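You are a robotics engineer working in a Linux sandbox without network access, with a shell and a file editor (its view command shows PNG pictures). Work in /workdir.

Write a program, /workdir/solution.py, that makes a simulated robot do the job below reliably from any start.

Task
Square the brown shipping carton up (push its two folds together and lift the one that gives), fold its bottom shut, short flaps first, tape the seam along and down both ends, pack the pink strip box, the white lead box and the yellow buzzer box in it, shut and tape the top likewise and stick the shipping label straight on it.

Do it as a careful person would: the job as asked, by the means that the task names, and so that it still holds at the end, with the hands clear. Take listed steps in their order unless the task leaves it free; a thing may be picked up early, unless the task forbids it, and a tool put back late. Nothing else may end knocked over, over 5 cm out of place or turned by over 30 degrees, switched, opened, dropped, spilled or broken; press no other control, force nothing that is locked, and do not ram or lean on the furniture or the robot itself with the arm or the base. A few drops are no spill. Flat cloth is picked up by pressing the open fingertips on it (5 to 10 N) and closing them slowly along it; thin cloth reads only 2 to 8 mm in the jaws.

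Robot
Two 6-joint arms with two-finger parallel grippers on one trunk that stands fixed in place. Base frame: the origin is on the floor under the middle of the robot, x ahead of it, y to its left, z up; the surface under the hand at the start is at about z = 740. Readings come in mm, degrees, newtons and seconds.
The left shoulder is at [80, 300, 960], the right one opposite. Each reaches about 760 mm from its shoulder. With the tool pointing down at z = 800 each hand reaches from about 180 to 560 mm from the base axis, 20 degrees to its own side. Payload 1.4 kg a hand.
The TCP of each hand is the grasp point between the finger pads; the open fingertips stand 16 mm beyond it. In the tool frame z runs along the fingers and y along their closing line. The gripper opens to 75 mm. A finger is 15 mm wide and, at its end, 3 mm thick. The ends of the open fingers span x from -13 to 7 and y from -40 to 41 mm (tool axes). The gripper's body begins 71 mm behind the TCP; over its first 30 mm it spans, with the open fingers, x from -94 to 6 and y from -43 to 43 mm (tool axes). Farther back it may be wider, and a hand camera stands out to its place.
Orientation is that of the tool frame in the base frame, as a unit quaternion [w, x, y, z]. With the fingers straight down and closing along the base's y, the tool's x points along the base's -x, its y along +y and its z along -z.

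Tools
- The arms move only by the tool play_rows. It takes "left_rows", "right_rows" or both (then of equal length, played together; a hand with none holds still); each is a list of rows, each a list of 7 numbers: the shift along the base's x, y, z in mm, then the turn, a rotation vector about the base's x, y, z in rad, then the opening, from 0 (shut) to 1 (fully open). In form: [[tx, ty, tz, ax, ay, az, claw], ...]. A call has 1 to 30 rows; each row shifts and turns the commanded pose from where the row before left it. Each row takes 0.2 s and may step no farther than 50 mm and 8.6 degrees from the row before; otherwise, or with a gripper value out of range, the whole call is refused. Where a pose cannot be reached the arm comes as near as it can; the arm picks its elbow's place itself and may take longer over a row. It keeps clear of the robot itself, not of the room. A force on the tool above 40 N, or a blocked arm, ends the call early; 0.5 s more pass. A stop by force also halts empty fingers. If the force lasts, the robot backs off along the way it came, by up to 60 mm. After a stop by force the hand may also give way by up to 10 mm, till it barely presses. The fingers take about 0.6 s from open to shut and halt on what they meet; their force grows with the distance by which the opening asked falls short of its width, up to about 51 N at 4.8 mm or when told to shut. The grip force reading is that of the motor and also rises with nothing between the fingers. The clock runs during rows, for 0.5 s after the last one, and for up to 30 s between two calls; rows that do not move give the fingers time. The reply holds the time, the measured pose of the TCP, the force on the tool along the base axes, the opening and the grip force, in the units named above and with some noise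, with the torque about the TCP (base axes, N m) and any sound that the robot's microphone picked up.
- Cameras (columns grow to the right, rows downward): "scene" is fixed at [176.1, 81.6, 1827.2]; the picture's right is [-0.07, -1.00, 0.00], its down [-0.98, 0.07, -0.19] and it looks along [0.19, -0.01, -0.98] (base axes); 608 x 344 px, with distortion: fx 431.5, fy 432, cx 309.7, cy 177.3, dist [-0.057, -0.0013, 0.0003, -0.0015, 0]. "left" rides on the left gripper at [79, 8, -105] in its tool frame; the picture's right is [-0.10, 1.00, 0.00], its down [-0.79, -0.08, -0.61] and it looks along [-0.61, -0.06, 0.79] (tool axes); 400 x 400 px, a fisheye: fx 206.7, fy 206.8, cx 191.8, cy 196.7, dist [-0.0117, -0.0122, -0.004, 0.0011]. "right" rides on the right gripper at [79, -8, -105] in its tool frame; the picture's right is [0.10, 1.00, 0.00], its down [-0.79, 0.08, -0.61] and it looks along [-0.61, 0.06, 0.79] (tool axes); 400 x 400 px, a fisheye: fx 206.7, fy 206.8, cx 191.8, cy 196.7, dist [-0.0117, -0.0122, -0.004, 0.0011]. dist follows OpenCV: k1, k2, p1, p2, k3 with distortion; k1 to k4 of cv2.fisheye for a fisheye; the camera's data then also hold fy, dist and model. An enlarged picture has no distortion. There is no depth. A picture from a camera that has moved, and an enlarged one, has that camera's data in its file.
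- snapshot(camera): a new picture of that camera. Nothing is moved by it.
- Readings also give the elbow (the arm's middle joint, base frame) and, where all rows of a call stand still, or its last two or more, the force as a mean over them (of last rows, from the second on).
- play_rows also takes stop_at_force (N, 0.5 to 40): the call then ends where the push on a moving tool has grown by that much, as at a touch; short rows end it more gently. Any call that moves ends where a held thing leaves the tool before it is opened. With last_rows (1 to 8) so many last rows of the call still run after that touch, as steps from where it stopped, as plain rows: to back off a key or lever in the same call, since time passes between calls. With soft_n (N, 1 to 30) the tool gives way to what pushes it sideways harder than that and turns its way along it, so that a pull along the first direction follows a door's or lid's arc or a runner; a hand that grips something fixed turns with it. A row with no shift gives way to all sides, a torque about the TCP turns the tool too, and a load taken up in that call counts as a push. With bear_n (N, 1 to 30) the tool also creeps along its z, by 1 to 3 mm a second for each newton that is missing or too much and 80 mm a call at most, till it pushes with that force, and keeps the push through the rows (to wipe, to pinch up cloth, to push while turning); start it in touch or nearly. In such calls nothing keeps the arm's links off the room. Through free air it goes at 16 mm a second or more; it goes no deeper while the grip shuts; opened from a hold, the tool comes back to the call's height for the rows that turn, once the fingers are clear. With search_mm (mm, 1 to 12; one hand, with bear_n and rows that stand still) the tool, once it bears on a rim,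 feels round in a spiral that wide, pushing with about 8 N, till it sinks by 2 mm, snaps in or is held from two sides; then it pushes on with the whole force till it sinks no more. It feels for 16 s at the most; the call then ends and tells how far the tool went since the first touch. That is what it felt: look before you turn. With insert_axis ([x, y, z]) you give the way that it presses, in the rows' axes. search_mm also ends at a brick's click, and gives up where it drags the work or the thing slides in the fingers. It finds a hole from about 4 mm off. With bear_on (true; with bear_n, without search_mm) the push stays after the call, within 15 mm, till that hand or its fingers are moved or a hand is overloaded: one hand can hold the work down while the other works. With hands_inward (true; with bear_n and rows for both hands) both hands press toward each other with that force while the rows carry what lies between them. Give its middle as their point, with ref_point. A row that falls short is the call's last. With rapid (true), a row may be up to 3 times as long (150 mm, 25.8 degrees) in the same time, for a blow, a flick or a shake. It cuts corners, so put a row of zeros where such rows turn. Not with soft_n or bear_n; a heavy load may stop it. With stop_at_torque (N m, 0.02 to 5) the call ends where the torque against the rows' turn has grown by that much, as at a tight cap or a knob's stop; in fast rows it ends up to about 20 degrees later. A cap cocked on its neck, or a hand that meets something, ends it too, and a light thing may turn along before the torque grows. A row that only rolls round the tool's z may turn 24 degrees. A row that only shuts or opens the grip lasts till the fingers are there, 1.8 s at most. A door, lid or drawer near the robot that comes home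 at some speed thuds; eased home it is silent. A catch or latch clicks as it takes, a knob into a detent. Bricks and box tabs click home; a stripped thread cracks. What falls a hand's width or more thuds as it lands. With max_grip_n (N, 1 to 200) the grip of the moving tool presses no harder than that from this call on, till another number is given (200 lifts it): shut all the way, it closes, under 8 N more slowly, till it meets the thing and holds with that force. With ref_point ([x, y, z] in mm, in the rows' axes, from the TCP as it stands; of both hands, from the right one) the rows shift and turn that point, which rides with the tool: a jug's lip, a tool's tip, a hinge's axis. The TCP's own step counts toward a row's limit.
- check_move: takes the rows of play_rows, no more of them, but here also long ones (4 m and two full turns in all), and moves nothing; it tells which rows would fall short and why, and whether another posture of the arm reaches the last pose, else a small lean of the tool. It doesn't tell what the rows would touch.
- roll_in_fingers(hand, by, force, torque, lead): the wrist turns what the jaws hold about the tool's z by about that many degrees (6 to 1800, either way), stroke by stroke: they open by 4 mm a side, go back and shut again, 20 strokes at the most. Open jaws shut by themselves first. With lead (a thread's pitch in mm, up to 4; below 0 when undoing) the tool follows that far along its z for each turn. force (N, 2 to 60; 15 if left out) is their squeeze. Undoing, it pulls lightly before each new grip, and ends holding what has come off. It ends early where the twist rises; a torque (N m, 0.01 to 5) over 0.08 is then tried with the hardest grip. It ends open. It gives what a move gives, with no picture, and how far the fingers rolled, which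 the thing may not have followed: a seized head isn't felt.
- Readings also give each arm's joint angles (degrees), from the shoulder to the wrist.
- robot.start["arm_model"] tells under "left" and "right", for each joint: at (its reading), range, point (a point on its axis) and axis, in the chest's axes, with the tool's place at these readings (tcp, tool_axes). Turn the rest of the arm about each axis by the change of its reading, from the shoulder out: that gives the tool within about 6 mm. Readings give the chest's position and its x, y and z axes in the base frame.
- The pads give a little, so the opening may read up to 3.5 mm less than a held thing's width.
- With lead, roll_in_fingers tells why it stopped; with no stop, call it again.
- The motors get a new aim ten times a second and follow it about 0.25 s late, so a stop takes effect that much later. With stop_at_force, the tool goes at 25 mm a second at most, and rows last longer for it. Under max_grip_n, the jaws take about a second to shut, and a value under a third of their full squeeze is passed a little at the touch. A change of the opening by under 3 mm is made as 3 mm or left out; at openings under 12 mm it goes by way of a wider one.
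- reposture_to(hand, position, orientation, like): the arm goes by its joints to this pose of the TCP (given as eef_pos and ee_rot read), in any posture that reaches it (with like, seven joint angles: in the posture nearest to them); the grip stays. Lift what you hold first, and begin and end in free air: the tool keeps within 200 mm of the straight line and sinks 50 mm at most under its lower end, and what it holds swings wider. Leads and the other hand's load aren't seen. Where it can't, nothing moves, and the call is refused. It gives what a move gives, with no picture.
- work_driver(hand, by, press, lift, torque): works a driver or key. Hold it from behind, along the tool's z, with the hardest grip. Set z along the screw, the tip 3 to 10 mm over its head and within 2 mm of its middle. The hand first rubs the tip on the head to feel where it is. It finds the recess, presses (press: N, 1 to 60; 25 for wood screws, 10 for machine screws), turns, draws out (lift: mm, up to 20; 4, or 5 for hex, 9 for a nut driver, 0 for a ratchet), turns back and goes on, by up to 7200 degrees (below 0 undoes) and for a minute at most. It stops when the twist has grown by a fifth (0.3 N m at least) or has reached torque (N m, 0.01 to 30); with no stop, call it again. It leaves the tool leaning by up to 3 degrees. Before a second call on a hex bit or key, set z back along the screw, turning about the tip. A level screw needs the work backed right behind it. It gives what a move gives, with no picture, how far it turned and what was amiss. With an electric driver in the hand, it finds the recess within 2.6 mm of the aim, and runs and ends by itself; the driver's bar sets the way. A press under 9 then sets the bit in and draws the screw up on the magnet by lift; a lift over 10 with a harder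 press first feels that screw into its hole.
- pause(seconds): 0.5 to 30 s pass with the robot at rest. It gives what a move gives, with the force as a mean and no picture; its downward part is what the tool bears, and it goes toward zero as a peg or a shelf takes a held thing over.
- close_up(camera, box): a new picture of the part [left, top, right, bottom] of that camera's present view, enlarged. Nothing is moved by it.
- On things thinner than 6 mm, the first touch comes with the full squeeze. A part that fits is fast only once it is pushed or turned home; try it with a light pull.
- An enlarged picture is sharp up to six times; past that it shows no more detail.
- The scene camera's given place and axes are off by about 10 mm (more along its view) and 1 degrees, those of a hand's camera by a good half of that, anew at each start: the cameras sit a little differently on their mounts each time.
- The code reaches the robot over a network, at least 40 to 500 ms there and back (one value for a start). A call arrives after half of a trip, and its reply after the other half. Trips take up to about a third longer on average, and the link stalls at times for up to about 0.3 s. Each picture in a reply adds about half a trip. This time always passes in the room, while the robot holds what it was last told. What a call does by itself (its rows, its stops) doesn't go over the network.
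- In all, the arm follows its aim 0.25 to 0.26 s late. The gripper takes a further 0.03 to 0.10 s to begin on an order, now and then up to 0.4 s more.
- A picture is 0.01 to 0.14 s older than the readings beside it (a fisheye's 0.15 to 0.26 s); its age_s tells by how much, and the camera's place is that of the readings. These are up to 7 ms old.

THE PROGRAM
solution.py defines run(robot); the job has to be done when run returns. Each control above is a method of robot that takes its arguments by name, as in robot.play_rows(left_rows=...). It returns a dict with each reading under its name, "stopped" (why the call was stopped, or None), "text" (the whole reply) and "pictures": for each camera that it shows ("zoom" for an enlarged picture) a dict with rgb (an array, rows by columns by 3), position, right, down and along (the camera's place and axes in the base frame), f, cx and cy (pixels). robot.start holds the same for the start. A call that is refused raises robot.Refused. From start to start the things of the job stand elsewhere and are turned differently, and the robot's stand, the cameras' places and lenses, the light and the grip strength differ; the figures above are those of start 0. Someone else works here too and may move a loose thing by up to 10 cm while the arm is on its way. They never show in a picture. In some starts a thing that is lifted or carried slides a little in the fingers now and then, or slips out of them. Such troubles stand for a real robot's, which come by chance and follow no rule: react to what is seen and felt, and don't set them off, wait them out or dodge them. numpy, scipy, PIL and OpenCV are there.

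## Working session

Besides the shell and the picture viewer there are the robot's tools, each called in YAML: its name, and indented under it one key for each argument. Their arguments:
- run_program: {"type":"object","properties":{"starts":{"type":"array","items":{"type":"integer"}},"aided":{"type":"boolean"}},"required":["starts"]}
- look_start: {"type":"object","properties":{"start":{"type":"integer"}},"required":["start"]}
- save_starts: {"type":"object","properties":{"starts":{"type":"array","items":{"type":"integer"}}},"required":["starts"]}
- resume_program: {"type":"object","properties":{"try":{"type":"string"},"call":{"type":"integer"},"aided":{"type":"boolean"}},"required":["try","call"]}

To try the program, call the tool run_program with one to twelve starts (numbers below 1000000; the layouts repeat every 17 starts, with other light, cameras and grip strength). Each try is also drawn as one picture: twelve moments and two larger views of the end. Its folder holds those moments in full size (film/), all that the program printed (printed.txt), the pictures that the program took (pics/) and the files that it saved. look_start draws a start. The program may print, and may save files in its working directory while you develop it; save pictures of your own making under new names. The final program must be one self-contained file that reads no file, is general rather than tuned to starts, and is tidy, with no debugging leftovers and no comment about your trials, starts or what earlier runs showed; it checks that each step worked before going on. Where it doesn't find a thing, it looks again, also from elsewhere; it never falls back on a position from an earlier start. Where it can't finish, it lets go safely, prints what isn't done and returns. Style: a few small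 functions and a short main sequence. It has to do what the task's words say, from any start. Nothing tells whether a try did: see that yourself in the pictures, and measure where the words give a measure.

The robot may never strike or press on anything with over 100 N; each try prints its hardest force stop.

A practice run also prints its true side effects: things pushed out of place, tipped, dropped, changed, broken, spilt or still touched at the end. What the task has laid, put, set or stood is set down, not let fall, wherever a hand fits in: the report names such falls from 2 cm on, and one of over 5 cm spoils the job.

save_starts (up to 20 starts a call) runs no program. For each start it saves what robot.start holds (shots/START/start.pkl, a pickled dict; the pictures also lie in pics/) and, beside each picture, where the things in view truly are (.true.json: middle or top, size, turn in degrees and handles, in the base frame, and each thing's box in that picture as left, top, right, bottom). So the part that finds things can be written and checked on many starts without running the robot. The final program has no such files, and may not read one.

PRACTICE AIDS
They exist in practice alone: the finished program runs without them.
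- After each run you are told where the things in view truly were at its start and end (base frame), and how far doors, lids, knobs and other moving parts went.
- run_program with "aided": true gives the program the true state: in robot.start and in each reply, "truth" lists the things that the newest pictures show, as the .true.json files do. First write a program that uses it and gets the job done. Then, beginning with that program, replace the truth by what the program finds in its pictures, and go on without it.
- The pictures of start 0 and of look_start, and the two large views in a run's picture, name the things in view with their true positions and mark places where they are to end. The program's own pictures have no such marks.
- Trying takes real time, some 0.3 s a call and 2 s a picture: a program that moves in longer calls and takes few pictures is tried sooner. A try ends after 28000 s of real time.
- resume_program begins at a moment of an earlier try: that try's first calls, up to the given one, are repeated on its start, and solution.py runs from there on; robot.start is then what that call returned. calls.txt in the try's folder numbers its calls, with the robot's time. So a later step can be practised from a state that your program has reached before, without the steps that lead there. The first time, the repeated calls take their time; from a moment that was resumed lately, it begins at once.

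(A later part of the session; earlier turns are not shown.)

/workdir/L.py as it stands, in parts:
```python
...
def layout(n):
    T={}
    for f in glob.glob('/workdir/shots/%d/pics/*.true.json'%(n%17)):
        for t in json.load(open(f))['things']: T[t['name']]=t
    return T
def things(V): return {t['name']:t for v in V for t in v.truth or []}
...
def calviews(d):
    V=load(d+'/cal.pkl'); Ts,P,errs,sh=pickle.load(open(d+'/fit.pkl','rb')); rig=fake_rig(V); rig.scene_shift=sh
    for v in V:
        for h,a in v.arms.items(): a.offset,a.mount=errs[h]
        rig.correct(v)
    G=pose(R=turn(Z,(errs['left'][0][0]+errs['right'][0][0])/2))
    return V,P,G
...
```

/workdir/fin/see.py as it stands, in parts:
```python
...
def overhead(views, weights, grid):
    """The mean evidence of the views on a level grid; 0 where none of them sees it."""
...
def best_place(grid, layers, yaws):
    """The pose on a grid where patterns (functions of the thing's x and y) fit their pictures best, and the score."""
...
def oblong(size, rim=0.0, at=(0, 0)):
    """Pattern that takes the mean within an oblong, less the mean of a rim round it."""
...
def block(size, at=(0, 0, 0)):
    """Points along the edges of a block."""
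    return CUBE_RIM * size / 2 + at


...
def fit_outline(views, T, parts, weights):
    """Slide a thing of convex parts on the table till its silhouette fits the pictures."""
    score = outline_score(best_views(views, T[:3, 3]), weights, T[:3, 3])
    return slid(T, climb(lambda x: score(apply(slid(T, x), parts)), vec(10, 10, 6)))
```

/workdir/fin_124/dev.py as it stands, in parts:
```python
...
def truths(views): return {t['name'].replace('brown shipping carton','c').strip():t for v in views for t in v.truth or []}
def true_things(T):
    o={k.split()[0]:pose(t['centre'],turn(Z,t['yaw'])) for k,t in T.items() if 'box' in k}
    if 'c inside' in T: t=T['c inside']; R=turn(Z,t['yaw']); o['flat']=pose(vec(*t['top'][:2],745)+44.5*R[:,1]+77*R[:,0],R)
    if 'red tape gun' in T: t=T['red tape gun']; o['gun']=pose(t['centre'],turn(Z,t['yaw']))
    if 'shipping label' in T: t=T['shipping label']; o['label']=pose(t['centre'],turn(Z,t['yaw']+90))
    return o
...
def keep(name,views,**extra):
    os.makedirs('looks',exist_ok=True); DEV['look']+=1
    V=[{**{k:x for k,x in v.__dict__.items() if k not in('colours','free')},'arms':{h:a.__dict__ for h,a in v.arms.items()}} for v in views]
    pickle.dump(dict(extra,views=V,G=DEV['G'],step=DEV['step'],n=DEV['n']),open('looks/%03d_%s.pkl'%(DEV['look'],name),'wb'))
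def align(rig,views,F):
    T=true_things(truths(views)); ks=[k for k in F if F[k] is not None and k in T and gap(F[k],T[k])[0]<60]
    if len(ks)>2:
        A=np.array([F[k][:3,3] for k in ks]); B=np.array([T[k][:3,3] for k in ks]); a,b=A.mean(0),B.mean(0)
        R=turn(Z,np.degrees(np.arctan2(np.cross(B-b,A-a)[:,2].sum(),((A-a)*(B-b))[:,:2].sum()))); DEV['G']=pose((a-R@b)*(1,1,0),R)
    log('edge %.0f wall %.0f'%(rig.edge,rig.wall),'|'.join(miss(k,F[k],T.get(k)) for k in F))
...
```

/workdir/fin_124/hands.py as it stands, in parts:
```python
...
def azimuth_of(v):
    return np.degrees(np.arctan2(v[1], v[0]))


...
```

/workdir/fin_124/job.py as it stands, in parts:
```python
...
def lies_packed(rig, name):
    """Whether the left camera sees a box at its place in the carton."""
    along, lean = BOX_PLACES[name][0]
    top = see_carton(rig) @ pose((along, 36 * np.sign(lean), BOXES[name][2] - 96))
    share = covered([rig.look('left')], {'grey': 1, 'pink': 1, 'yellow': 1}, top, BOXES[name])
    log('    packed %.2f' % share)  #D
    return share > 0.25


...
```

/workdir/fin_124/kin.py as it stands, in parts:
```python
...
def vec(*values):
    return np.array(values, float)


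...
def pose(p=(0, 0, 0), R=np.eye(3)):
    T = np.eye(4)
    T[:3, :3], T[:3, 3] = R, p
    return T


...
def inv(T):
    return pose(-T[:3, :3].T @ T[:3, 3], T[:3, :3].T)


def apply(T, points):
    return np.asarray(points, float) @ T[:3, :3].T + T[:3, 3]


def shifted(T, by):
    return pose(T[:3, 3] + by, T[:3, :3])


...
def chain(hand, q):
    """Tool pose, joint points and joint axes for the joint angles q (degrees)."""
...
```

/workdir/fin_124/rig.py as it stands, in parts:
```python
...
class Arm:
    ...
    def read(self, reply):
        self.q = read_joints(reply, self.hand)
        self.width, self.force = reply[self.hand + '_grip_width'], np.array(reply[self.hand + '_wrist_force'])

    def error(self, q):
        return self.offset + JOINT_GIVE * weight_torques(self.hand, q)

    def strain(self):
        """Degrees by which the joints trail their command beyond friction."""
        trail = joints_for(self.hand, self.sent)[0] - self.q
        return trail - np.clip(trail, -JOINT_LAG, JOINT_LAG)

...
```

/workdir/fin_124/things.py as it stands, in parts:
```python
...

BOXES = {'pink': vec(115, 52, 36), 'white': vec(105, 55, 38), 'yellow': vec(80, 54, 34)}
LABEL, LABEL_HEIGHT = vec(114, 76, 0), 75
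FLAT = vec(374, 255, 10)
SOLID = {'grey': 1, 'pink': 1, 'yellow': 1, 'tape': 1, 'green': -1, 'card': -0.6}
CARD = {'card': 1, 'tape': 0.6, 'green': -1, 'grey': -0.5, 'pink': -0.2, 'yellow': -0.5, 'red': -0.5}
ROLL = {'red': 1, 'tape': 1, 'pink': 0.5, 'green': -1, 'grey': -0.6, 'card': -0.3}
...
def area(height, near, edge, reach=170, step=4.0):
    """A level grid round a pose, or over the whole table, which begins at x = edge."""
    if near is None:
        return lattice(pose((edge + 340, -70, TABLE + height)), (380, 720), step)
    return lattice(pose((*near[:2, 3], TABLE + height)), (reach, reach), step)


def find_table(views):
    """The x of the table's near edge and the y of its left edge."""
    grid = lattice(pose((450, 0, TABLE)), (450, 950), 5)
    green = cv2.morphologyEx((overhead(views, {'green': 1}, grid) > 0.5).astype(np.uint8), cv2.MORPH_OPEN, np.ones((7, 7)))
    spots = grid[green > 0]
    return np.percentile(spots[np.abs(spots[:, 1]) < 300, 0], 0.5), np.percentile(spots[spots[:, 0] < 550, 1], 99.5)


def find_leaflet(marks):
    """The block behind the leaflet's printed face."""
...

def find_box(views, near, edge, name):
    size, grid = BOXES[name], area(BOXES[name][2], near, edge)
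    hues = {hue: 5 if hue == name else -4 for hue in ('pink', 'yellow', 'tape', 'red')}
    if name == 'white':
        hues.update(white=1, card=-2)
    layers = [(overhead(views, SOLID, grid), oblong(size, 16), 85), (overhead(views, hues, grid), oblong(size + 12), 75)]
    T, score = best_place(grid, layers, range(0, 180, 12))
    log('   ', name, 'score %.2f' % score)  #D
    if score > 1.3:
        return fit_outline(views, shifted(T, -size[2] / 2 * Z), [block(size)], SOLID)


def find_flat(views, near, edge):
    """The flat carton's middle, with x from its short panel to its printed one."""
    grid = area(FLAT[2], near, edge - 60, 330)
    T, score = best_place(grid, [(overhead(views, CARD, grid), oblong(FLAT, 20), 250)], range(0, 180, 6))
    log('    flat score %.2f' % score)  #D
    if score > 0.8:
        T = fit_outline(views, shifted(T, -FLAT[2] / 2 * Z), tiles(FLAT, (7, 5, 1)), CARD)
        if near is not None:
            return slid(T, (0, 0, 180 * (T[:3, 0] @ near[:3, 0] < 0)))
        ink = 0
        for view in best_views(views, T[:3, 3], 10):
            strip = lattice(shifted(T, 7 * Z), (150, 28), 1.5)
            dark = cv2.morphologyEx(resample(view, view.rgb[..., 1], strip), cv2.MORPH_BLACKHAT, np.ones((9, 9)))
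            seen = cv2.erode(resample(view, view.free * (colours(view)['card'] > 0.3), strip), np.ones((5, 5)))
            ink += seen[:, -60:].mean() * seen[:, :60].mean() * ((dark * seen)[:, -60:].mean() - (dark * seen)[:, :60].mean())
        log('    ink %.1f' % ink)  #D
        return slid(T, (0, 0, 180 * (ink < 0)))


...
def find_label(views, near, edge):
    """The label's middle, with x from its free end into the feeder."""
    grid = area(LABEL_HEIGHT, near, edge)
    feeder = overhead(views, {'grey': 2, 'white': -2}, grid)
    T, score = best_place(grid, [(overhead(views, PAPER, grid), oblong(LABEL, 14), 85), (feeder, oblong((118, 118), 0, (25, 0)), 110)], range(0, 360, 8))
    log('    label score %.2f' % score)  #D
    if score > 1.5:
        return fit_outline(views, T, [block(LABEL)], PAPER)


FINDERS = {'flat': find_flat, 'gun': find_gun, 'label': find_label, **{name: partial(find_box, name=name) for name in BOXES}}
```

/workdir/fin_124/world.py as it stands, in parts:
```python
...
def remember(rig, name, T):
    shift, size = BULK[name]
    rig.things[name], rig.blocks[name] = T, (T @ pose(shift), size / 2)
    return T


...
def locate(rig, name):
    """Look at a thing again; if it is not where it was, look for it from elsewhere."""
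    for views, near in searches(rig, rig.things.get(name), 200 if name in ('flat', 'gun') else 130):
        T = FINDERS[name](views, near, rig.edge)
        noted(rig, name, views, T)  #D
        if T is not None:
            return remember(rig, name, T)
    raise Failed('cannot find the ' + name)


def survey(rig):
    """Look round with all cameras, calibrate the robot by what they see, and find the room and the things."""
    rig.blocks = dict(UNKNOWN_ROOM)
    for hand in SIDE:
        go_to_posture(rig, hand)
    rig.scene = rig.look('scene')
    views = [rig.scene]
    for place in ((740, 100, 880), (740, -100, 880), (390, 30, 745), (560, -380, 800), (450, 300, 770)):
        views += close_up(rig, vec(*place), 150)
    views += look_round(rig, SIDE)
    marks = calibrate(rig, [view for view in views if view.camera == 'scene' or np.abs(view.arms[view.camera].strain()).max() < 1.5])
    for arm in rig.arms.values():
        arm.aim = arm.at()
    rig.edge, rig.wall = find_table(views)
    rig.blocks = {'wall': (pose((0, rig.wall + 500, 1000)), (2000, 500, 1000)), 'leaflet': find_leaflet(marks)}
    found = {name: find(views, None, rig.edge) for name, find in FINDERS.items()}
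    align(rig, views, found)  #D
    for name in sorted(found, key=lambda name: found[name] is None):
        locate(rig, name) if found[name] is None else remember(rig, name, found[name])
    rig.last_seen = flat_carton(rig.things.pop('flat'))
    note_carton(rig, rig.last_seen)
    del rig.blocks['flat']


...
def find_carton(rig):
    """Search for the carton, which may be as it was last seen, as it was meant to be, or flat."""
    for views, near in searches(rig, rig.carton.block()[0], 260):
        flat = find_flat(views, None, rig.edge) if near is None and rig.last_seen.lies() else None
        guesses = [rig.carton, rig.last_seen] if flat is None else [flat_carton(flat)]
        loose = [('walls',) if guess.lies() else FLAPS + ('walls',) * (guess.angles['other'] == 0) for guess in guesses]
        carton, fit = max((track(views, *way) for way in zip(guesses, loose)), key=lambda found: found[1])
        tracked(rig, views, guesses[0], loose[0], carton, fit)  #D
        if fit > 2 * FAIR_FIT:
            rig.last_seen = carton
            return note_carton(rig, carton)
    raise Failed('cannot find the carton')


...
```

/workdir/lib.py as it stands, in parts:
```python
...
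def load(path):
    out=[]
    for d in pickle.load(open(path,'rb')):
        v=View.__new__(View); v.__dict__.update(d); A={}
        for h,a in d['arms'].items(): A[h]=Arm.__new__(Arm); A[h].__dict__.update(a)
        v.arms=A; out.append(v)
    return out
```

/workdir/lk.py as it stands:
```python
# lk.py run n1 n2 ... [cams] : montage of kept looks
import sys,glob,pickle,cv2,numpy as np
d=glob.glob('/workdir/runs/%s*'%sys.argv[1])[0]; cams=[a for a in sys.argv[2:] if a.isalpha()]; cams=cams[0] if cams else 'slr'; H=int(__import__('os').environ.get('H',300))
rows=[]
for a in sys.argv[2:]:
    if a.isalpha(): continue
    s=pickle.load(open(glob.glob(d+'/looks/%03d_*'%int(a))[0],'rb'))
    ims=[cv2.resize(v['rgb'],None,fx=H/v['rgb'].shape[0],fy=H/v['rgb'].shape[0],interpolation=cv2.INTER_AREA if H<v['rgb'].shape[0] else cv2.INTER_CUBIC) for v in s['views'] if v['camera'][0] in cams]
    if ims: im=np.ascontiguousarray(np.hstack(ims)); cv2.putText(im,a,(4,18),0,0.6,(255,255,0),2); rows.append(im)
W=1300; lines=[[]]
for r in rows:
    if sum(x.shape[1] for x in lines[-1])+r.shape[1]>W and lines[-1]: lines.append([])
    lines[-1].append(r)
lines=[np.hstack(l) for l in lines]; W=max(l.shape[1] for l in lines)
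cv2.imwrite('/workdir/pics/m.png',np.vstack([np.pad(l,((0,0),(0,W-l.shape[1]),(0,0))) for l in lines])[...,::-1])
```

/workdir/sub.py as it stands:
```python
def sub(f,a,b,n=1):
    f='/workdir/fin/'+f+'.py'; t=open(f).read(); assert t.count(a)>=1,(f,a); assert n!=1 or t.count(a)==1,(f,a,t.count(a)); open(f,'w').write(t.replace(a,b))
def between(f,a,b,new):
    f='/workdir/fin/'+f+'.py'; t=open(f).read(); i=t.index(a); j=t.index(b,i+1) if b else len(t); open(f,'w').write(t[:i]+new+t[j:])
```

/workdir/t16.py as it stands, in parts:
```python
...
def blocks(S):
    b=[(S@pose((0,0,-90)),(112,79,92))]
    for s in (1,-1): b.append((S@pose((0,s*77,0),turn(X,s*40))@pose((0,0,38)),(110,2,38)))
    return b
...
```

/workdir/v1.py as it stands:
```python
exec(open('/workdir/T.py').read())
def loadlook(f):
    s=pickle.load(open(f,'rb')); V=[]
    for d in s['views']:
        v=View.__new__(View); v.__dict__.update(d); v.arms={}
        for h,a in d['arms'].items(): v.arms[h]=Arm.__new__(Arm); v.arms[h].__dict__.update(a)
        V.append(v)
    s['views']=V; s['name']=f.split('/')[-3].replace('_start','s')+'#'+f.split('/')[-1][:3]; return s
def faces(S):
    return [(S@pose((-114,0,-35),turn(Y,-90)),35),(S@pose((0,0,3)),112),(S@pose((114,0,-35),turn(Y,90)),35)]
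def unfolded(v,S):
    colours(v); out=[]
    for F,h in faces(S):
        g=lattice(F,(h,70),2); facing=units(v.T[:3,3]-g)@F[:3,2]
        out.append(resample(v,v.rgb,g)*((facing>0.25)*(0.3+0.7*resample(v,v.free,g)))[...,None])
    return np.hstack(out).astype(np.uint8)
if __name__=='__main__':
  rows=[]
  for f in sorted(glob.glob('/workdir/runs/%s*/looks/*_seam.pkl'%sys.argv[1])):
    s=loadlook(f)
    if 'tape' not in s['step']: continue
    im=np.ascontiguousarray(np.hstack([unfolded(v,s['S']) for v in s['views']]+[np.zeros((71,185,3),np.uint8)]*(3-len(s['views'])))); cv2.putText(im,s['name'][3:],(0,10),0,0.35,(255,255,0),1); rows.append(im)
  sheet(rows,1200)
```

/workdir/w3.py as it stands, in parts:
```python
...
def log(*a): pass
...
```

```bash
cd /workdir; python3 - <<'E'
from sub import *
sub('things',"SOLID = {'grey': 1, 'pink': 1, 'yellow': 1, 'tape': 1, 'green': -1, 'card': -0.6}\n",
"""SOLID = {'grey': 1, 'pink': 1, 'lemon': 1, 'green': -1, 'card': -0.4}
BOX_LABEL = {'grey': 1.5, 'lemon': -2, 'pink': -2, 'tape': -2, 'red': -2}
BOX_HUES = {'pink': {'rose': 5, 'lemon': -4, 'red': -5}, 'yellow': {'lemon': 4, 'rose': -4}, 'white': {'white': 1.2, 'rose': -5, 'lemon': -4, 'card': -1}}
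""")
sub('things',"BOXES = {'pink': vec(115, 52, 36), 'white': vec(105, 55, 38), 'yellow': vec(80, 54, 34)}","BOXES = {'yellow': vec(80, 54, 34), 'pink': vec(115, 52, 36), 'white': vec(105, 55, 38)}")
between('things',"def find_box(","def find_flat",'''def find_box(rig, views, near, name):
    size, grid = BOXES[name], area(BOXES[name][2], near, rig.edge)
    taken = np.any([(np.abs(apply(inv(T), grid)) < half + 12).all(-1) for other, (T, half) in rig.blocks.items() if other not in (name, 'carton')], 0)
    layers = [(overhead(views, SOLID, grid), oblong(size, 16), 85), (overhead(views, BOX_HUES[name], grid), oblong(size + 8), 75),
              (overhead(views, BOX_LABEL, grid), oblong(size - 24), 60), (np.float32(-3 * taken), oblong((9, 9)), 4)]
    T, score = best_place(grid, layers, range(0, 180, 12))
    log('   ', name, 'score %.2f' % score)  #D
    if score > 2.9:
        return fit_outline(views, shifted(T, -size[2] / 2 * Z), [block(size)], SOLID)


''')
s=open('fin/things.py').read()
for k in ('flat','gun','label'): s=s.replace('def find_%s(views, near, edge):'%k,'def find_%s(rig, views, near):'%k)
s=s.replace('near, edge - 60','near, rig.edge - 60').replace('area(LABEL_HEIGHT, near, edge)','area(LABEL_HEIGHT, near, rig.edge)')
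open('fin/things.py','w').write(s)
sub('world',"FINDERS[name](views, near, rig.edge)","FINDERS[name](rig, views, near)")
sub('world',"find_flat(views, None, rig.edge)","find_flat(rig, views, None)")
between('world',"    found = {name: find(views, None, rig.edge)","    rig.last_seen = flat_carton",'''    for name, find in FINDERS.items():
        T = find(rig, views, None)
        if T is not None:
            remember(rig, name, T)
    align(rig, views, dict(rig.things))  #D
    for name in FINDERS.keys() - rig.things.keys():
        locate(rig, name)
''')
sub('dev',"    T=true_things(truths(views)); ks=","    keep('survey',views); T=true_things(truths(views)); ks=")
sub('job',"{'grey': 1, 'pink': 1, 'yellow': 1}, top","{'grey': 1, 'pink': 1, 'lemon': 1}, top")
E
cat > w5.py <<'E'
exec(open("/workdir/w3.py").read().split("\nif __na"+"me__")[0])
LAY=pickle.load(open('layouts.pkl','rb'))
def res(tag,k,F,T):
    return (tag,k,99,99) if F is None else (tag,k,np.linalg.norm((F-T)[:2,3]),abs((azimuth_of(F[:3,0])-azimuth_of(T[:3,0])+90)%180-90))
def one(x):
    if 'looks' in x:
        s=loadlook(x); V=s['views']; T=true_things(truths(V)); k=s['thing']; n=int(x.split('start')[1].split('/')[0])%17
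        if k not in T: return []
        rig=types.SimpleNamespace(edge=230,blocks={'leaflet':(s['G']@LAY[n]['foot']@pose((100,0,130)),vec(100,235,180))})
        return [res(s['name'],k+' new',find_box(rig,V,s['near'] if len(V)<4 else None,k),s['G']@T[k]),res(s['name'],k+' old',s['found'],s['G']@T[k])]
    n=int(x.split('start')[1]); V,P,G=calviews(x); T=true_things(layout(n)); rig=types.SimpleNamespace(edge=find_table(V)[0],blocks={'leaflet':find_leaflet(P)}); o=[]
    for k in BOXES:
        F=find_box(rig,V,None,k); o.append(res(x[-8:],k+' survey',F,G@T[k]))
        if F is not None: rig.blocks[k]=(F,BOXES[k]/2)
    return o
if __name__=='__main__':
    import multiprocessing as mp
    F=CAL+[f for k in BOXES for r in ('119','124') for f in sorted(glob.glob('/workdir/runs/%s_*/looks/*_%s.pkl'%(r,k)))]
    R=[r for l in mp.Pool(2).map(one,F,2) for r in l]
    for k in sorted({r[1] for r in R}):
        A=np.array([r[2:] for r in R if r[1]==k]); print(k,len(A),'pos',np.percentile(A[:,0],(50,90)),'yaw',np.percentile(A[:,1],(50,90)),[(r[0],round(r[2]),round(r[3])) for r in R if r[1]==k and (r[2]>9 or r[3]>5) and 'old' not in k])
E
time python3 w5.py
```

```text
pink new 98 pos [2.1 4. ] yaw [0.4 0.9] [('124s48#005', 9, 1)]
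pink old 98 pos [2.1 4.1] yaw [0.4 1. ] []
pink survey 17 pos [ 7.5 12.7] yaw [0.4 0.8] [('8_start2', 14, 1), ('7_start8', 15, 2), ('_start10', 11, 0), ('_start11', 12, 1), ('_start13', 10, 0)]
white new 98 pos [ 2.6 14. ] yaw [0.3 0.8] [('119s19#001', 12, 0), ('119s32#029', 99, 99), ('124s36#001', 12, 1), ('124s36#004', 14, 1), ('124s36#070', 15, 0), ('124s36#071', 14, 0), ('124s36#072', 13, 1), ('124s36#083', 13, 0), ('124s36#084', 17, 0), ('124s36#086', 17, 0), ('124s36#089', 15, 0), ('124s36#090', 19, 0), ('124s36#092', 14, 0), ('124s36#094', 16, 0), ('124s49#018', 99, 99)]
white old 98 pos [ 2.7 14. ] yaw [0.3 0.8] []
white survey 17 pos [ 6.4 10.9] yaw [0.3 1.1] [('8_start2', 13, 1), ('7_start5', 10, 0), ('7_start8', 12, 0), ('_start10', 10, 0), ('_start12', 9, 0), ('_start13', 10, 1)]
yellow new 98 pos [2.8 8.1] yaw [0.7 3. ] [('119s17#042', 17, 10), ('119s17#048', 12, 4), ('119s17#054', 15, 2), ('119s23#005', 6, 8), ('124s36#007', 14, 1), ('124s40#005', 5, 6), ('124s46#010', 99, 99), ('124s46#011', 99, 99), ('124s46#018', 99, 99), ('124s46#019', 99, 99), ('124s46#026', 99, 99), ('124s46#027', 99, 99)]
yellow old 98 pos [ 2.6 20.1] yaw [ 0.7 18.3] []
yellow survey 17 pos [ 8.7 13.4] yaw [0.4 1.3] [('8_start2', 15, 0), ('7_start5', 9, 2), ('7_start8', 14, 1), ('_start10', 11, 0), ('_start11', 12, 0), ('_start12', 13, 0), ('_start13', 11, 0)]
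real	1m2.139s
user	2m1.630s
sys	0m1.098s
```

```bash
cd /workdir; python3 - <<'E'
exec(open("/workdir/w3.py").read().split("\nif __na"+"me__")[0])
rows=[]
for k in BOXES:
  for f in sorted(glob.glob('/workdir/runs/1[12][49]_*/looks/*_%s.pkl'%k)):
    s=loadlook(f); V=s['views']; T=true_things(truths(V))
    L=[v for v in V if v.camera=='left']
    if k in T and s['found'] is not None and len(V)<4 and L:
        a=L[0].arms['left']; e=(s['found']-s['G']@T[k])[:2,3]; rows.append((s['name'],k,(s['G']@T[k])[:2,3],e,a.q,a.strain(),np.linalg.norm(L[0].T[:3,3]-s['found'][:3,3])))
for r in rows:
    if r[0].startswith(('124s36','119s19')) and int(r[0][-3:])<72 or r[4][2]<35 and not r[0].startswith(('124s36','119s19')): print(r[0],r[1][0],r[2].round(),r[3].round(),'q',r[4].round(),'strain',r[5],'d %.0f'%r[6])
E
grep -n "" runs/124_start36/trace.txt | grep -B2 "force on the tool" | head -24 | cut -c1-175
```

```text
114s3#005 y [646. 147.] [ 1. -1.] q [ -3.  74.  30.  53. -46.  55.] strain [ 0.  -0.2  0.   0.   0.   0. ] d 172
114s8#003 y [642. 222.] [ 2. -1.] q [ -5.  69.  32.  57.   5. -56.] strain [ 0.  -0.8  0.5 -0.6  0.   0. ] d 180
119s19#005 y [680.  72.] [ 4. -2.] q [-24.  72.  35.  29.  12. -32.] strain [ 0.  -0.1  0.   0.   0.   0. ] d 172
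119s19#006 y [682.  71.] [ 0. -3.] q [-25.  64.  43.  23.  13. -33.] strain [0.  0.8 0.  0.7 0.  0. ] d 191
119s19#007 y [652. 312.] [-2. -1.] q [  7.  49.  73.  17. -26.  17.] strain [-0.  -0.4  0.   0.3  0.   0. ] d 194
119s19#008 y [652. 312.] [ 2. -1.] q [  1.  61.  49.  36. -11.  19.] strain [-0.1 -0.6  0.9 -0.6  0.   0. ] d 180
119s19#009 y [651. 315.] [-0.  1.] q [-0. 55. 56. 30. -0.  1.] strain [ 0.  -0.3  0.   0.   0.   0. ] d 192
119s19#010 y [651. 315.] [ 0. -0.] q [-0. 59. 51. 33. -1.  3.] strain [-0.1  0.   0.   0.   0.   0. ] d 184
119s19#011 y [656. 314.] [-0. -2.] q [-1. 56. 56. 30. -1.  1.] strain [-0.1 -0.8  0.   0.3  0.   0. ] d 190
119s19#012 y [656. 314.] [ 0. -2.] q [-1. 61. 48. 35. -1.  2.] strain [0.  0.3 0.  0.  0.  0. ] d 184
119s19#013 y [649. 314.] [ 0. -2.] q [-1. 55. 57. 28. -0.  1.] strain [ 0.  -0.3  0.   0.7  0.   0. ] d 186
119s20#051 y [623. 403.] [ 1. -3.] q [ 15.  68.  32.  66. -11.  30.] strain [ 0.   0.2 -3.9  2.7  0.   0. ] d 209
119s21#006 y [556. 443.] [ 5. -2.] q [18. 70. 28. 74. -2. -2.] strain [ 0.  -0.7  0.1  0.   0.   0. ] d 186
119s24#005 y [567. -62.] [-1.  2.] q [-48.  77.  25.  60.  25. 104.] strain [ 0.  -0.7  0.4 -0.3  0.  -0. ] d 212
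119s25#003 y [643. 222.] [2. 2.] q [ -4.  70.  29.  58.   4. -53.] strain [0. 0. 0. 0. 0. 0.] d 189
124s36#007 y [681.  77.] [14. -4.] q [-24.  70.  31.  30.  12. -32.] strain [-0.2  0.   0.   1.8  0.  -0.3] d 201
124s36#008 y [377. 307.] [ 4. -1.] q [  7.  -4. 151. -14. -14.  -1.] strain [ 0.   0.5  0.  -0.   0.   0. ] d 191
124s36#009 y [377. 307.] [2. 1.] q [ -1.  27. 105.  42.  -0.  -0.] strain [ 0.   1.9 -0.  -0.4  0.   0.1] d 210
124s36#010 y [380. 308.] [1. 0.] q [ -1.  23. 105.  44.   0.   2.] strain [0. 0. 0. 0. 0. 0.] d 230
124s39#069 y [638. 357.] [ 1. -2.] q [ 6. 66. 33. 61. -1.  8.] strain [ 0.  -2.1  1.2 -0.3  0.   0.3] d 204
124s40#051 y [643. 368.] [ 6. -0.] q [ 8. 70. 27. 67.  2. -1.] strain [-0.1  0.   0.   0.1  0.   0. ] d 223
124s40#053 y [641. 367.] [-3. -1.] q [ 8. 78. 16. 74.  1. -1.] strain [0.  0.  0.  0.1 0.  0. ] d 206
124s40#059 y [641. 367.] [ 2. -0.] q [ 8. 67. 34. 65.  2. -2.] strain [ 0.   0.2  0.  -1.   0.   0. ] d 226
119s19#003 p [403. 292.] [-0. -3.] q [ -0.  30.  99.  45.   0. -28.] strain [-0.3  0.   0.   0.   0.   0. ] d 203
119s19#004 p [399. 403.] [ 2. -2.] q [13. 32. 94. 47. -0. 15.] strain [0. 0. 0. 0. 0. 0.] d 207
119s19#036 p [399. 403.] [-2.  0.] q [ 10. -18. 104.  60.   0.   0.] strain [ 0.1  0.   0.   0.   0.  -0. ] d 417
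124s36#005 p [404. 290.] [ 0. -2.] q [ -0.  30. 100.  45.   0. -28.] strain [-0.1  0.2  0.3  1.2  0.   0. ] d 213
124s36#006 p [423. 402.] [2. 0.] q [14. 33. 91. 46. -4. 15.] strain [-0.1 -0.2  0.2  0.4  1.3  0. ] d 218
124s44#002 p [492. 493.] [ 2. -3.] q [20. 66. 32. 78. -0. 21.] strain [ 0.   0.4 -1.1  0.6  0.   0. ] d 210
124s48#005 p [551. -60.] [ 8. -4.] q [-24.  77.  24.  59. -45.  57.] strain [0. 0. 0. 0. 0. 0.] d 167
124s48#007 p [535. -60.] [ 4. -1.] q [-27.  71.  33.  57. -34.  52.] strain [ 0. -0.  0.  0.  0.  0.] d 173
119s19#001 w [577. 312.] [11. -3.] q [ -0.  64.  32.  66.   5. -29.] strain [-0.1  0.8 -0.4  0.1  0.   0. ] d 212
119s19#002 w [563. 415.] [8. 1.] q [ 10.  61.  35.  70.   9. -67.] strain [ 0.   0.   1.9 -0.6 -0.   0. ] d 231
119s19#037 w [563. 415.] [-2. -1.] q [ 10. -18. 104.  60.   0.   0.] strain [ 0.1  0.   0.   0.   0.  -0. ] d 519
124s36#001 w [578. 310.] [12. -1.] q [ -0.  67.  32.  66.   5. -30.] strain [-0.1 -0.9  0.   0.   0.   0. ] d 206
124s36#002 w [569. 316.] [ 2. -3.] q [ -2.  55.  55.  45.  10. -31.] strain [ 0.   0.   0.   2.7  0.  -0.3] d 190
124s36#003 w [569. 316.] [ 6. -1.] q [ -0.  62.  40.  61.   4. -23.] strain [ 0.  -1.1  1.8  0.3  0.  -0.2] d 207
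124s36#004 w [589. 398.] [14.  1.] q [  8.  64.  31.  68.  12. -67.] strain [ 0.5 -0.   3.4  0.  -0.9  0. ] d 229
124s36#070 w [589. 398.] [15. -0.] q [ -2.  72.  31.  70.  10. 101.] strain [ 0.   0.  -3.6  4.3  0.   0. ] d 179
124s36#071 w [589. 398.] [14. -2.] q [ -3.  72.  33.  70.  10. 100.] strain [0.  0.  0.1 0.  0.  0. ] d 175
60:92 t147.9 1 settle<reach_thing<pick | l q [ -0.4  67.2  32.4  65.8   5.2 -30.1] trail [-0.4 -1.9 -0.3 -0.3  0.5  0.5] F [ 6.2  0.2 -1.1 -5.   8.   4. ] w 75.0 g 0 
61:94 t149.6 0 glance<searches<locate 
62:96 t152.1 3 move<pick<clear_site | l q [ -0.2  71.6  30.6  65.2   4.8 -30.1] trail [-0.6  3.9 -8.9  3.4  0.7  0.7] F [-9.9 -0.6 -1.  -5.  -6.  -2. ] w 74.8 g 0 stopped in r
--
66:100 t156.5 1 settle<pick<clear_site | l q [ -0.6  72.6  30.4  59.3   4.9 -30. ] trail [-0.2  4.2 -2.1  3.1 -0.5  0.3] F [-9.  -0.3  0.   2.  -9.   7. ] w 75.0 g 0 
67:101 t157.4 1 grip<pick<clear_site | l q [ -0.6  72.6  30.4  59.3   4.9 -30. ] trail [-0.2  4.2 -2.1  3.1 -0.5  0.3] F [-8.3  0.5 -0.2 -2.  -6.   4. ] w 75.0 g 0 
68:102 t158.9 3 move<lift<pick | l q [ -0.6  72.3  31.3  67.7   4.8 -30. ] trail [ -0.2   3.4 -14.6   8.9  -0.4   0.3] F [-8.4 -0.1 -1.2  1.   8.  -1. ] w 75.0 g 0 stopped in 
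--
127:171 t239.9 1 settle<reach_thing<pick | l q [-23.8  70.1  28.3  30.1  11.7 -31.8] trail [-0.4 -0.9  1.6  2.7 -0.2 -0.9] F [-12.5   6.3  -2.    3.   -6.    4. ] w 74.8 g 0 
128:173 t241.6 0 glance<searches<locate 
129:175 t243.4 4 move<pick<clear_site | l q [-23.2  75.2  31.   29.6   9.7 -30.4] trail [  0.9   9.9 -14.3   6.3  -2.2   3.1] F [ 9.4 -3.4 -1.3  0.   5.  -5. ] w 74.8 g 0 stop
130:176 t244.8 3 move<pick<clear_site | l q [-22.9  77.5  29.3  23.2   9.  -28.6] trail [ 0.6  7.2 -9.3  4.9 -1.5  1.3] F [-19.2   8.2  -1.1  -4.   -8.    5. ] w 74.8 g 0 
131:177 t246.1 1 settle<pick<clear_site | l q [-22.9  79.1  31.5  24.    8.6 -27.8] trail [  1.    7.6 -13.3   6.   -1.7   1.2] F [ 3.7 -2.1  0.4  8.  12.   9. ] w 74.8 g 0 st
132:178 t248.0 1 grip<pick<clear_site | l q [-22.9  78.3  32.1  22.2   8.4 -27.8] trail [-0.1  0.8 -0.5  1.7  0.2  0.1] F [ 6.4 -2.   1.4  0.   5.  -3. ] w 56.2 g 25 
133:179 t249.8 4 move<lift<pick | l q [-22.9  72.4  29.6  31.    8.5 -27.8] trail [ 0.   2.1 -5.7  1.3  0.2 -0.1] F [-23.8  10.7  -3.5  -2.   -4.   -2. ] w 56.1 g 25 
134:180 t250.8 18 move<travel<put | l q [-22.6  74.5  30.7  32.3   7.9 -27.6] trail [ 31.2 -73.5 121.2 -52.8 -24.9  28.5] F [ 3.8 -1.7 -0.8 -4.  -1.  -5. ] w 56.1 g 25 stopped
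--
307:407 t506.0 1 settle<push_folds<square_up | l q [-10.5  30.9 127.8   3.8 -33.  -21.2] trail [-0.   3.3 -1.3 -1.4 -1.1  1.3] F [-3.2  2.   1.3  1.   3.   5. ] w 0.0 g 38 | r
308:408 t508.2 7 move<push_folds<square_up | l q [-10.6  32.2 127.8   2.8 -31.7 -21.3] trail [-0.1  3.5 -0.3 -1.1  0.5  1. ] F [ 1.2  1.4  2.  -4.   4.  -1. ] w 0.0 g 38 | r q
309:409 t510.0 5 move<push_folds<square_up | l q [-10.4  32.2 128.4   1.8 -31.7 -21. ] trail [ 0.2  3.8 -0.4 -1.1 -1.8  1.9] F [ 0.4 -0.5  0.3  1.   2.  -1. ] w 0.0 g 37 | r q
--
669:887 t1169.6 3 move<lift<pick | l q [ -2.8  68.7  27.7  70.9  10.1 100. ] trail [-0.2  2.7 -3.1  5.1  0.5 -0.4] F [ -8.    0.7  -1.   -6.  -19.    3. ] w 75.0 g 0 
670:888 t1170.6 1 move<travel<reach_thing | l q [ -2.8  69.6  30.9  68.9  10.1 100. ] trail [-0.2  1.8 -6.3  7.1  0.5 -0.4] F [-26.6   1.9  -4.9  -2.  -44.    1. ] w 75.0 g 0 
671:889 t1171.5 1 settle<reach_thing<pick | l q [ -2.8  71.3  33.   69.8  10.1 100. ] trail [ -0.2   1.8 -10.2   7.6   0.5   0.6] F [ 2.9 -0.7 -0.9  1.   1.   1. ] w 75.0 g 0 
```

```bash
cd /workdir; H=330 python3 lk.py 124_start36 1 7; sed -n '58,68p' runs/124_start36/trace.txt | cut -c1-180; grep -h "| l q" runs/119_start19/trace.txt | sed -E 's/^([0-9]+) .*\| l q \[([^]]*)\] trail \[([^]]*)\] F \[([^]]*)\].*/\1 \2 \3 \4/' | awk '$4<36' | head -8
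```

```text
90 t145.9 1 settle<reach_thing<pick | l q [ -0.4  65.8  31.5  67.4   5.1 -30.8] trail [-0.4  1.2  0.   0.4 -0.6 -0.8] F [-9.1 -0.2  0.7  4.  -6.  -5. ] w 75.0 g 0 
91 t146.9 1 settle<reach_thing<pick | l q [ -0.4  67.7  33.3  66.6   4.9 -30.5] trail [-0.4 -0.4  0.1 -0.8 -0.4  0.6] F [ 1.3 -0.6  0.8  3.   5.   1. ] w 75.0 g 0 
92 t147.9 1 settle<reach_thing<pick | l q [ -0.4  67.2  32.4  65.8   5.2 -30.1] trail [-0.4 -1.9 -0.3 -0.3  0.5  0.5] F [ 6.2  0.2 -1.1 -5.   8.   4. ] w 75.0 g 0 
94 t149.6 0 glance<searches<locate 
96 t152.1 3 move<pick<clear_site | l q [ -0.2  71.6  30.6  65.2   4.8 -30.1] trail [-0.6  3.9 -8.9  3.4  0.7  0.7] F [-9.9 -0.6 -1.  -5.  -6.  -2. ] w 74.8 g 0 stopped in row 3 (le
97 t153.5 3 move<pick<clear_site | l q [ -0.5  71.9  33.4  57.9   5.4 -30. ] trail [-0.3  2.9 -1.6  1.7  0.5  0.3] F [-7.3 -0.6 -0.2 -6.   5.   2. ] w 75.0 g 0 
98 t154.5 1 settle<pick<clear_site | l q [ -0.6  71.7  33.1  57.9   5.1 -30. ] trail [-0.2  4.9 -3.7  4.1 -0.7  0.3] F [-9.6  1.3  0.3  2.  -4.   5. ] w 75.0 g 0 
99 t155.5 1 settle<pick<clear_site | l q [ -0.6  72.4  30.9  58.7   4.9 -30. ] trail [-0.2  4.4 -2.6  3.7 -0.5  0.3] F [-8.2  0.5  0.4  1.  -9.   3. ] w 75.0 g 0 
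100 t156.5 1 settle<pick<clear_site | l q [ -0.6  72.6  30.4  59.3   4.9 -30. ] trail [-0.2  4.2 -2.1  3.1 -0.5  0.3] F [-9.  -0.3  0.   2.  -9.   7. ] w 75.0 g 0 
101 t157.4 1 grip<pick<clear_site | l q [ -0.6  72.6  30.4  59.3   4.9 -30. ] trail [-0.2  4.2 -2.1  3.1 -0.5  0.3] F [-8.3  0.5 -0.2 -2.  -6.   4. ] w 75.0 g 0 
102 t158.9 3 move<lift<pick | l q [ -0.6  72.3  31.3  67.7   4.8 -30. ] trail [ -0.2   3.4 -14.6   8.9  -0.4   0.3] F [-8.4 -0.1 -1.2  1.   8.  -1. ] w 75.0 g 0 stopped in row 3 (l
15  -24.8   54.4   33.8   64.2  -21.3 -106.7  0.1  3.6 -4.   5.3 -1.8 -0.9 -7.   4.  -1.9
89  -0.1  65.4  34.1  65.2   5.  -28.1 -0.6  1.  -1.4  1.4  0.8 -1.3 -8.3  1.6 -1.6
90  -0.5  65.6  34.5  66.4   5.4 -29.3 -0.4  0.8 -2.3  0.8  0.4 -0.8 -7.2  0.7 -1.4
91  -0.5  65.2  35.   64.7   5.  -29.1 -0.4 -0.5 -3.7  0.7 -0.7  0.7 -0.4 -0.6 -2.5
92  -0.5  64.2  33.2  64.9   4.8 -28.6 -0.4  1.9 -2.3  1.6 -0.5  0.5 -10.5   0.9  -1.9
96  -0.6  71.   29.2  64.4   4.9 -29.7 -0.3  2.2 -3.1  1.9  0.1 -0.6 -16.6   0.9  -2.5
97  -1.1  74.6  33.6  59.8   4.2 -30.   0.2 -1.3  0.9 -1.5  0.8 -0.3  8.3 -0.4 -1. 
98  -0.8  71.8  35.   57.5   5.1 -29.9  0.4 -0.9 -0.5  0.1  0.7  0.6  9.2 -1.  -0.6
```

View /workdir/pics/m.png

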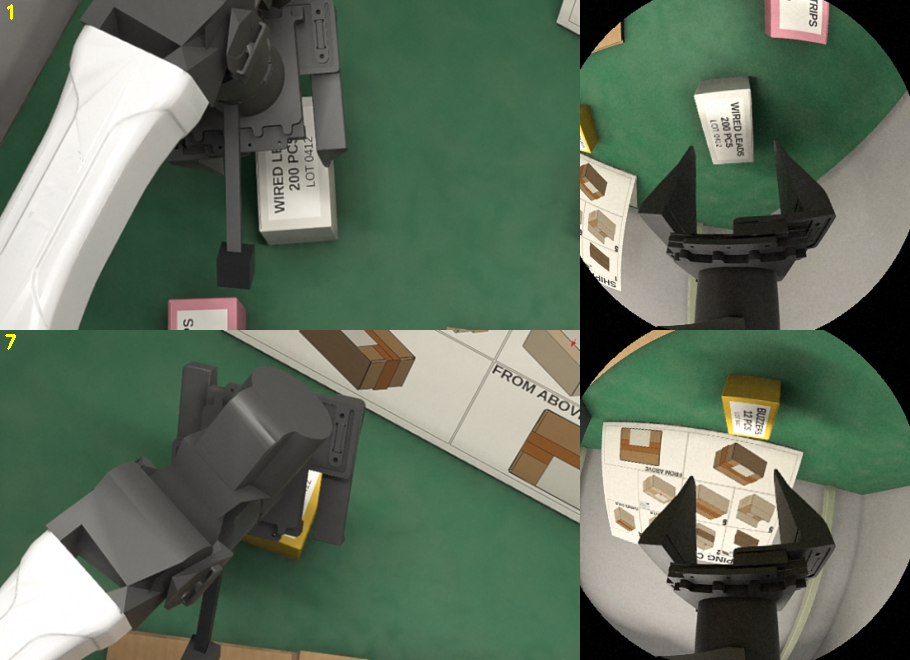

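```bash
cd /workdir; python3 - <<'E'
import pickle,glob,numpy as np,re
for n in (0,2,6):
    s=pickle.load(open('shots/%d/start.pkl'%n,'rb')); m=s['arm_model']['left']
    print(n,[j['range'] for j in (m['joints'] if isinstance(m,dict) and 'joints' in m else m)])
# lowest elbow reading and forces per start/hand
for d in sorted(glob.glob('runs/119_*')+glob.glob('runs/124_*'),key=lambda d:int(d.split('start')[1])%17):
    t=open(d+'/trace.txt').read(); o=[]
    for h in 'lr':
        A=np.array([np.r_[np.array(a.split(),float),np.array(b.split(),float),np.array(c.split(),float)[:3]] for a,b,c in re.findall(r'\| %s q \[([^]]*)\] trail \[([^]]*)\] F \[([^]]*)\]'%h,t)])
        i=A[:,2].argmin(); cmd=A[:,2]+A[:,8]; j=cmd<26
        o.append('%s min %.0f (q1 %.0f cmd %.0f) n %d mean trail %.1f'%(h,A[i,2],A[i,1],cmd[i],j.sum(),A[j,8].mean() if j.any() else 0))
    print(d[5:],int(d.split('start')[1])%17,' | '.join(o))
E
```

```text
Traceback (most recent call last):
  File "<stdin>", line 4, in <module>
TypeError: string indices must be integers, not 'str'
```

```bash
cd /workdir; python3 - <<'E'
import pickle,glob,numpy as np,re
for n in (0,2,6):
    s=pickle.load(open('shots/%d/start.pkl'%n,'rb')); m=s['arm_model']['left']
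    print(n,re.findall(r"'range': (\[[^]]*\])",str(m)))
for d in sorted(glob.glob('runs/119_*')+glob.glob('runs/124_*'),key=lambda d:int(d.split('start')[1])%17):
    t=open(d+'/trace.txt').read(); o=[]
    for h in 'lr':
        A=np.array([np.r_[np.array(a.split(),float),np.array(b.split(),float),np.array(c.split(),float)[:3]] for a,b,c in re.findall(r'\| %s q \[([^]]*)\] trail \[([^]]*)\] F \[([^]]*)\]'%h,t)])
        i=A[:,2].argmin(); cmd=A[:,2]+A[:,8]; j=cmd<26
        o.append('%s min %.0f (q1 %.0f cmd %.0f) n %d mean trail %.1f'%(h,A[i,2],A[i,1],cmd[i],j.sum(),A[j,8].mean() if j.any() else 0))
    print(d[5:],int(d.split('start')[1])%17,' | '.join(o))
E
```

```text
0 ['[[-148.0, 173.0]']
2 ['[[-148.0, 173.0]']
6 ['[[-148.0, 173.0]']
119_start17 0 l min 17 (q1 70 cmd 22) n 1 mean trail 5.0 | r min 30 (q1 56 cmd 30) n 0 mean trail 0.0
124_start34 0 l min 33 (q1 56 cmd 30) n 0 mean trail 0.0 | r min 34 (q1 55 cmd 30) n 0 mean trail 0.0
119_start18 1 l min 31 (q1 56 cmd 30) n 0 mean trail 0.0 | r min 33 (q1 56 cmd 30) n 0 mean trail 0.0
124_start35 1 l min 30 (q1 56 cmd 30) n 0 mean trail 0.0 | r min 31 (q1 56 cmd 30) n 0 mean trail 0.0
119_start19 2 l min 16 (q1 11 cmd 105) n 2 mean trail -8.5 | r min 15 (q1 64 cmd 32) n 3 mean trail -0.9
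124_start36 2 l min 24 (q1 72 cmd 27) n 37 mean trail -9.6 | r min 22 (q1 68 cmd 26) n 1 mean trail 3.5
119_start20 3 l min 26 (q1 75 cmd 17) n 2 mean trail -5.2 | r min 32 (q1 56 cmd 30) n 0 mean trail 0.0
124_start37 3 l min 29 (q1 57 cmd 30) n 0 mean trail 0.0 | r min 31 (q1 56 cmd 30) n 0 mean trail 0.0
119_start21 4 l min 29 (q1 70 cmd 29) n 0 mean trail 0.0 | r min 29 (q1 57 cmd 30) n 0 mean trail 0.0
124_start39 5 l min 31 (q1 56 cmd 30) n 0 mean trail 0.0 | r min 1 (q1 74 cmd 95) n 118 mean trail 2.2
119_start23 6 l min 31 (q1 57 cmd 30) n 0 mean trail 0.0 | r min 33 (q1 56 cmd 30) n 0 mean trail 0.0
124_start40 6 l min 19 (q1 76 cmd 17) n 4 mean trail -1.5 | r min 33 (q1 56 cmd 30) n 0 mean trail 0.0
119_start24 7 l min 21 (q1 79 cmd 24) n 2 mean trail 2.4 | r min 30 (q1 56 cmd 30) n 0 mean trail 0.0
119_start25 8 l min 16 (q1 70 cmd 17) n 2 mean trail -2.5 | r min 29 (q1 57 cmd 30) n 0 mean trail 0.0
119_start26 9 l min 33 (q1 56 cmd 30) n 0 mean trail 0.0 | r min 28 (q1 60 cmd 30) n 0 mean trail 0.0
124_start43 9 l min 29 (q1 57 cmd 30) n 1 mean trail -14.4 | r min 31 (q1 57 cmd 30) n 0 mean trail 0.0
124_start44 10 l min 30 (q1 56 cmd 30) n 0 mean trail 0.0 | r min 30 (q1 56 cmd 30) n 0 mean trail 0.0
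124_start45 11 l min 32 (q1 56 cmd 30) n 0 mean trail 0.0 | r min 32 (q1 56 cmd 30) n 0 mean trail 0.0
124_start46 12 l min 30 (q1 58 cmd 29) n 0 mean trail 0.0 | r min 29 (q1 57 cmd 30) n 0 mean trail 0.0
119_start30 13 l min 32 (q1 56 cmd 30) n 0 mean trail 0.0 | r min 32 (q1 56 cmd 30) n 0 mean trail 0.0
124_start48 14 l min 15 (q1 88 cmd 17) n 12 mean trail -1.2 | r min 32 (q1 55 cmd 30) n 0 mean trail 0.0
119_start32 15 l min 32 (q1 56 cmd 30) n 0 mean trail 0.0 | r min 31 (q1 56 cmd 30) n 0 mean trail 0.0
124_start49 15 l min 30 (q1 57 cmd 30) n 0 mean trail 0.0 | r min 31 (q1 56 cmd 30) n 0 mean trail 0.0
119_start33 16 l min 31 (q1 61 cmd 32) n 0 mean trail 0.0 | r min 26 (q1 59 cmd 30) n 0 mean trail 0.0
```

```bash
cd /workdir; python3 - <<'E'
exec(open("/workdir/w3.py").read().split("\nif __na"+"me__")[0])
for n in (1,2,3,4,5,7,70):
    s=loadlook(glob.glob('/workdir/runs/124_start36/looks/%03d_*'%n)[0]); v=[v for v in s['views'] if v.camera=='left'][0]; a=v.arms['left']
    M=inv(chain('left',a.q)[0])@v.given; print(n,a.q,M[:3,3],'sent-read',(a.sent-chain('left',a.q)[0])[:3,3],'F',a.force,'err q',a.error(a.q), 'wrist',chain('left',a.q)[1][3])
E
sed -n '17,80p' fin/kin.py | grep -v "^$" | sed -n '1,12p'; grep -n "def chain" -A16 fin/kin.py; cat runs/124_start36/calls.txt | sed -n '95,97p' | cut -c1-600
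```

```text
1 [ -0.4  67.2  32.4  65.7   5.2 -30.1] [  79.     7.3 -105.3] sent-read [ 5.2 -1.8 18.4] F [7.6 0.6 0.3] err q [ 2.   0.7  0.5  5.1  0.  -0. ] wrist [ 574.9  296.4 1080.6]
2 [ -2.5  54.9  55.1  45.4  10.3 -30.7] [  79.4    7.5 -104.8] sent-read [-18.9  -2.7 -14.2] F [1.1 0.8 0.8] err q [ 2.   0.7  0.5  5.2 -0.  -0. ] wrist [ 546.3  278.8 1084.4]
3 [ -0.1  62.1  39.6  60.8   4.3 -23.4] [  78.9    8.  -104.5] sent-read [-10.7  -0.2   5.4] F [ 8.2  0.3 -0.5] err q [ 2.   0.7  0.5  5.1 -0.  -0. ] wrist [ 565.4  299.1 1092.6]
4 [  8.4  64.2  30.6  68.2  12.4 -67.4] [  79.2    7.7 -104.5] sent-read [-15.7   0.7 -12.9] F [-7.9 -1.6 -1.3] err q [ 2.   0.7  0.5  5.2 -0.  -0. ] wrist [ 561.4  374.  1114.2]
5 [ -0.3  29.9 100.   45.1   0.  -28.5] [  79.3    7.3 -104.5] sent-read [-18.2  -1.1 -10.4] F [2.2 0.9 0. ] err q [ 2.   0.4  0.5  5.   0.  -0. ] wrist [ 438.1  298.  1077.8]
7 [-23.7  70.1  30.6  30.3  11.5 -31.8] [  79.4    7.6 -104.5] sent-read [-6.3 -3.9  9.4] F [-24.1  11.   -3.6] err q [ 2.   0.8  0.6  5.4 -0.  -0. ] wrist [ 536.3   90.9 1063.4]
70 [ -2.4  71.8  31.   70.4  10.1 101.1] [  78.9    8.2 -104.6] sent-read [-3.8 -0.3 17. ] F [-14.    1.2  -3.5] err q [ 2.   0.7  0.5  5.1 -0.1 -0.1] wrist [ 582.5  278.1 1046.7]
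SIDE = {'left': 1, 'right': -1}
DOWN = np.diag([-1.0, 1.0, -1.0])
JOINT_LOW = np.array([-140, -88, 16, -88, -88, -118.0])
JOINT_HIGH = np.array([140, 118, 175, 88, 88, 118.0])
WRIST_IN_TOOL = np.array([-44.0, 0.0, -166.3])
UPPER_ARM, FOREARM, FOREARM_BEND, WRIST_LINK = 264.0, 252.25, np.radians(13.77), 74.0
def vec(*values):
    return np.array(values, float)
def unit(v):
    return np.asarray(v, float) / np.linalg.norm(v)
def units(rows):
    return rows / np.maximum(np.linalg.norm(rows, axis=-1, keepdims=True), 1e-9)
96:def chain(hand, q):
97-    """Tool pose, joint points and joint axes for the joint angles q (degrees)."""
98-    slew = turn(Z, q[0])
99-    out, across = slew @ X, slew @ Y
100-    lean = np.radians([q[1], q[1] + q[2], q[1] + q[2] + q[3]]) - [0, FOREARM_BEND, 0]
101-    points = [arm_base(hand), arm_base(hand) + 20 * out]
102-    for length, a in zip((UPPER_ARM, FOREARM, WRIST_LINK), lean):
103-        points.append(points[-1] + length * (np.sin(a) * out + np.cos(a) * Z))
104-    pitched = slew @ turn(Y, q[1] + q[2] + q[3] - 180)
105-    R = pitched @ turn(X, q[4]) @ DOWN @ turn(Z, q[5])
106-    T = pose(points[-1] - R @ WRIST_IN_TOOL, R)
107-    return T, np.array(points + points[-1:]), np.array([Z, across, across, across, pitched @ X, R[:, 2]])
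108-
109-
110-def joints_for(hand, T):
111-    """Joint angles (degrees) of a tool pose, and how many degrees they keep from their ends."""
112-    R = T[:3, :3]
95 149.9 s snapshot
96 152.1 s play_rows
97 153.5 s play_rows
```

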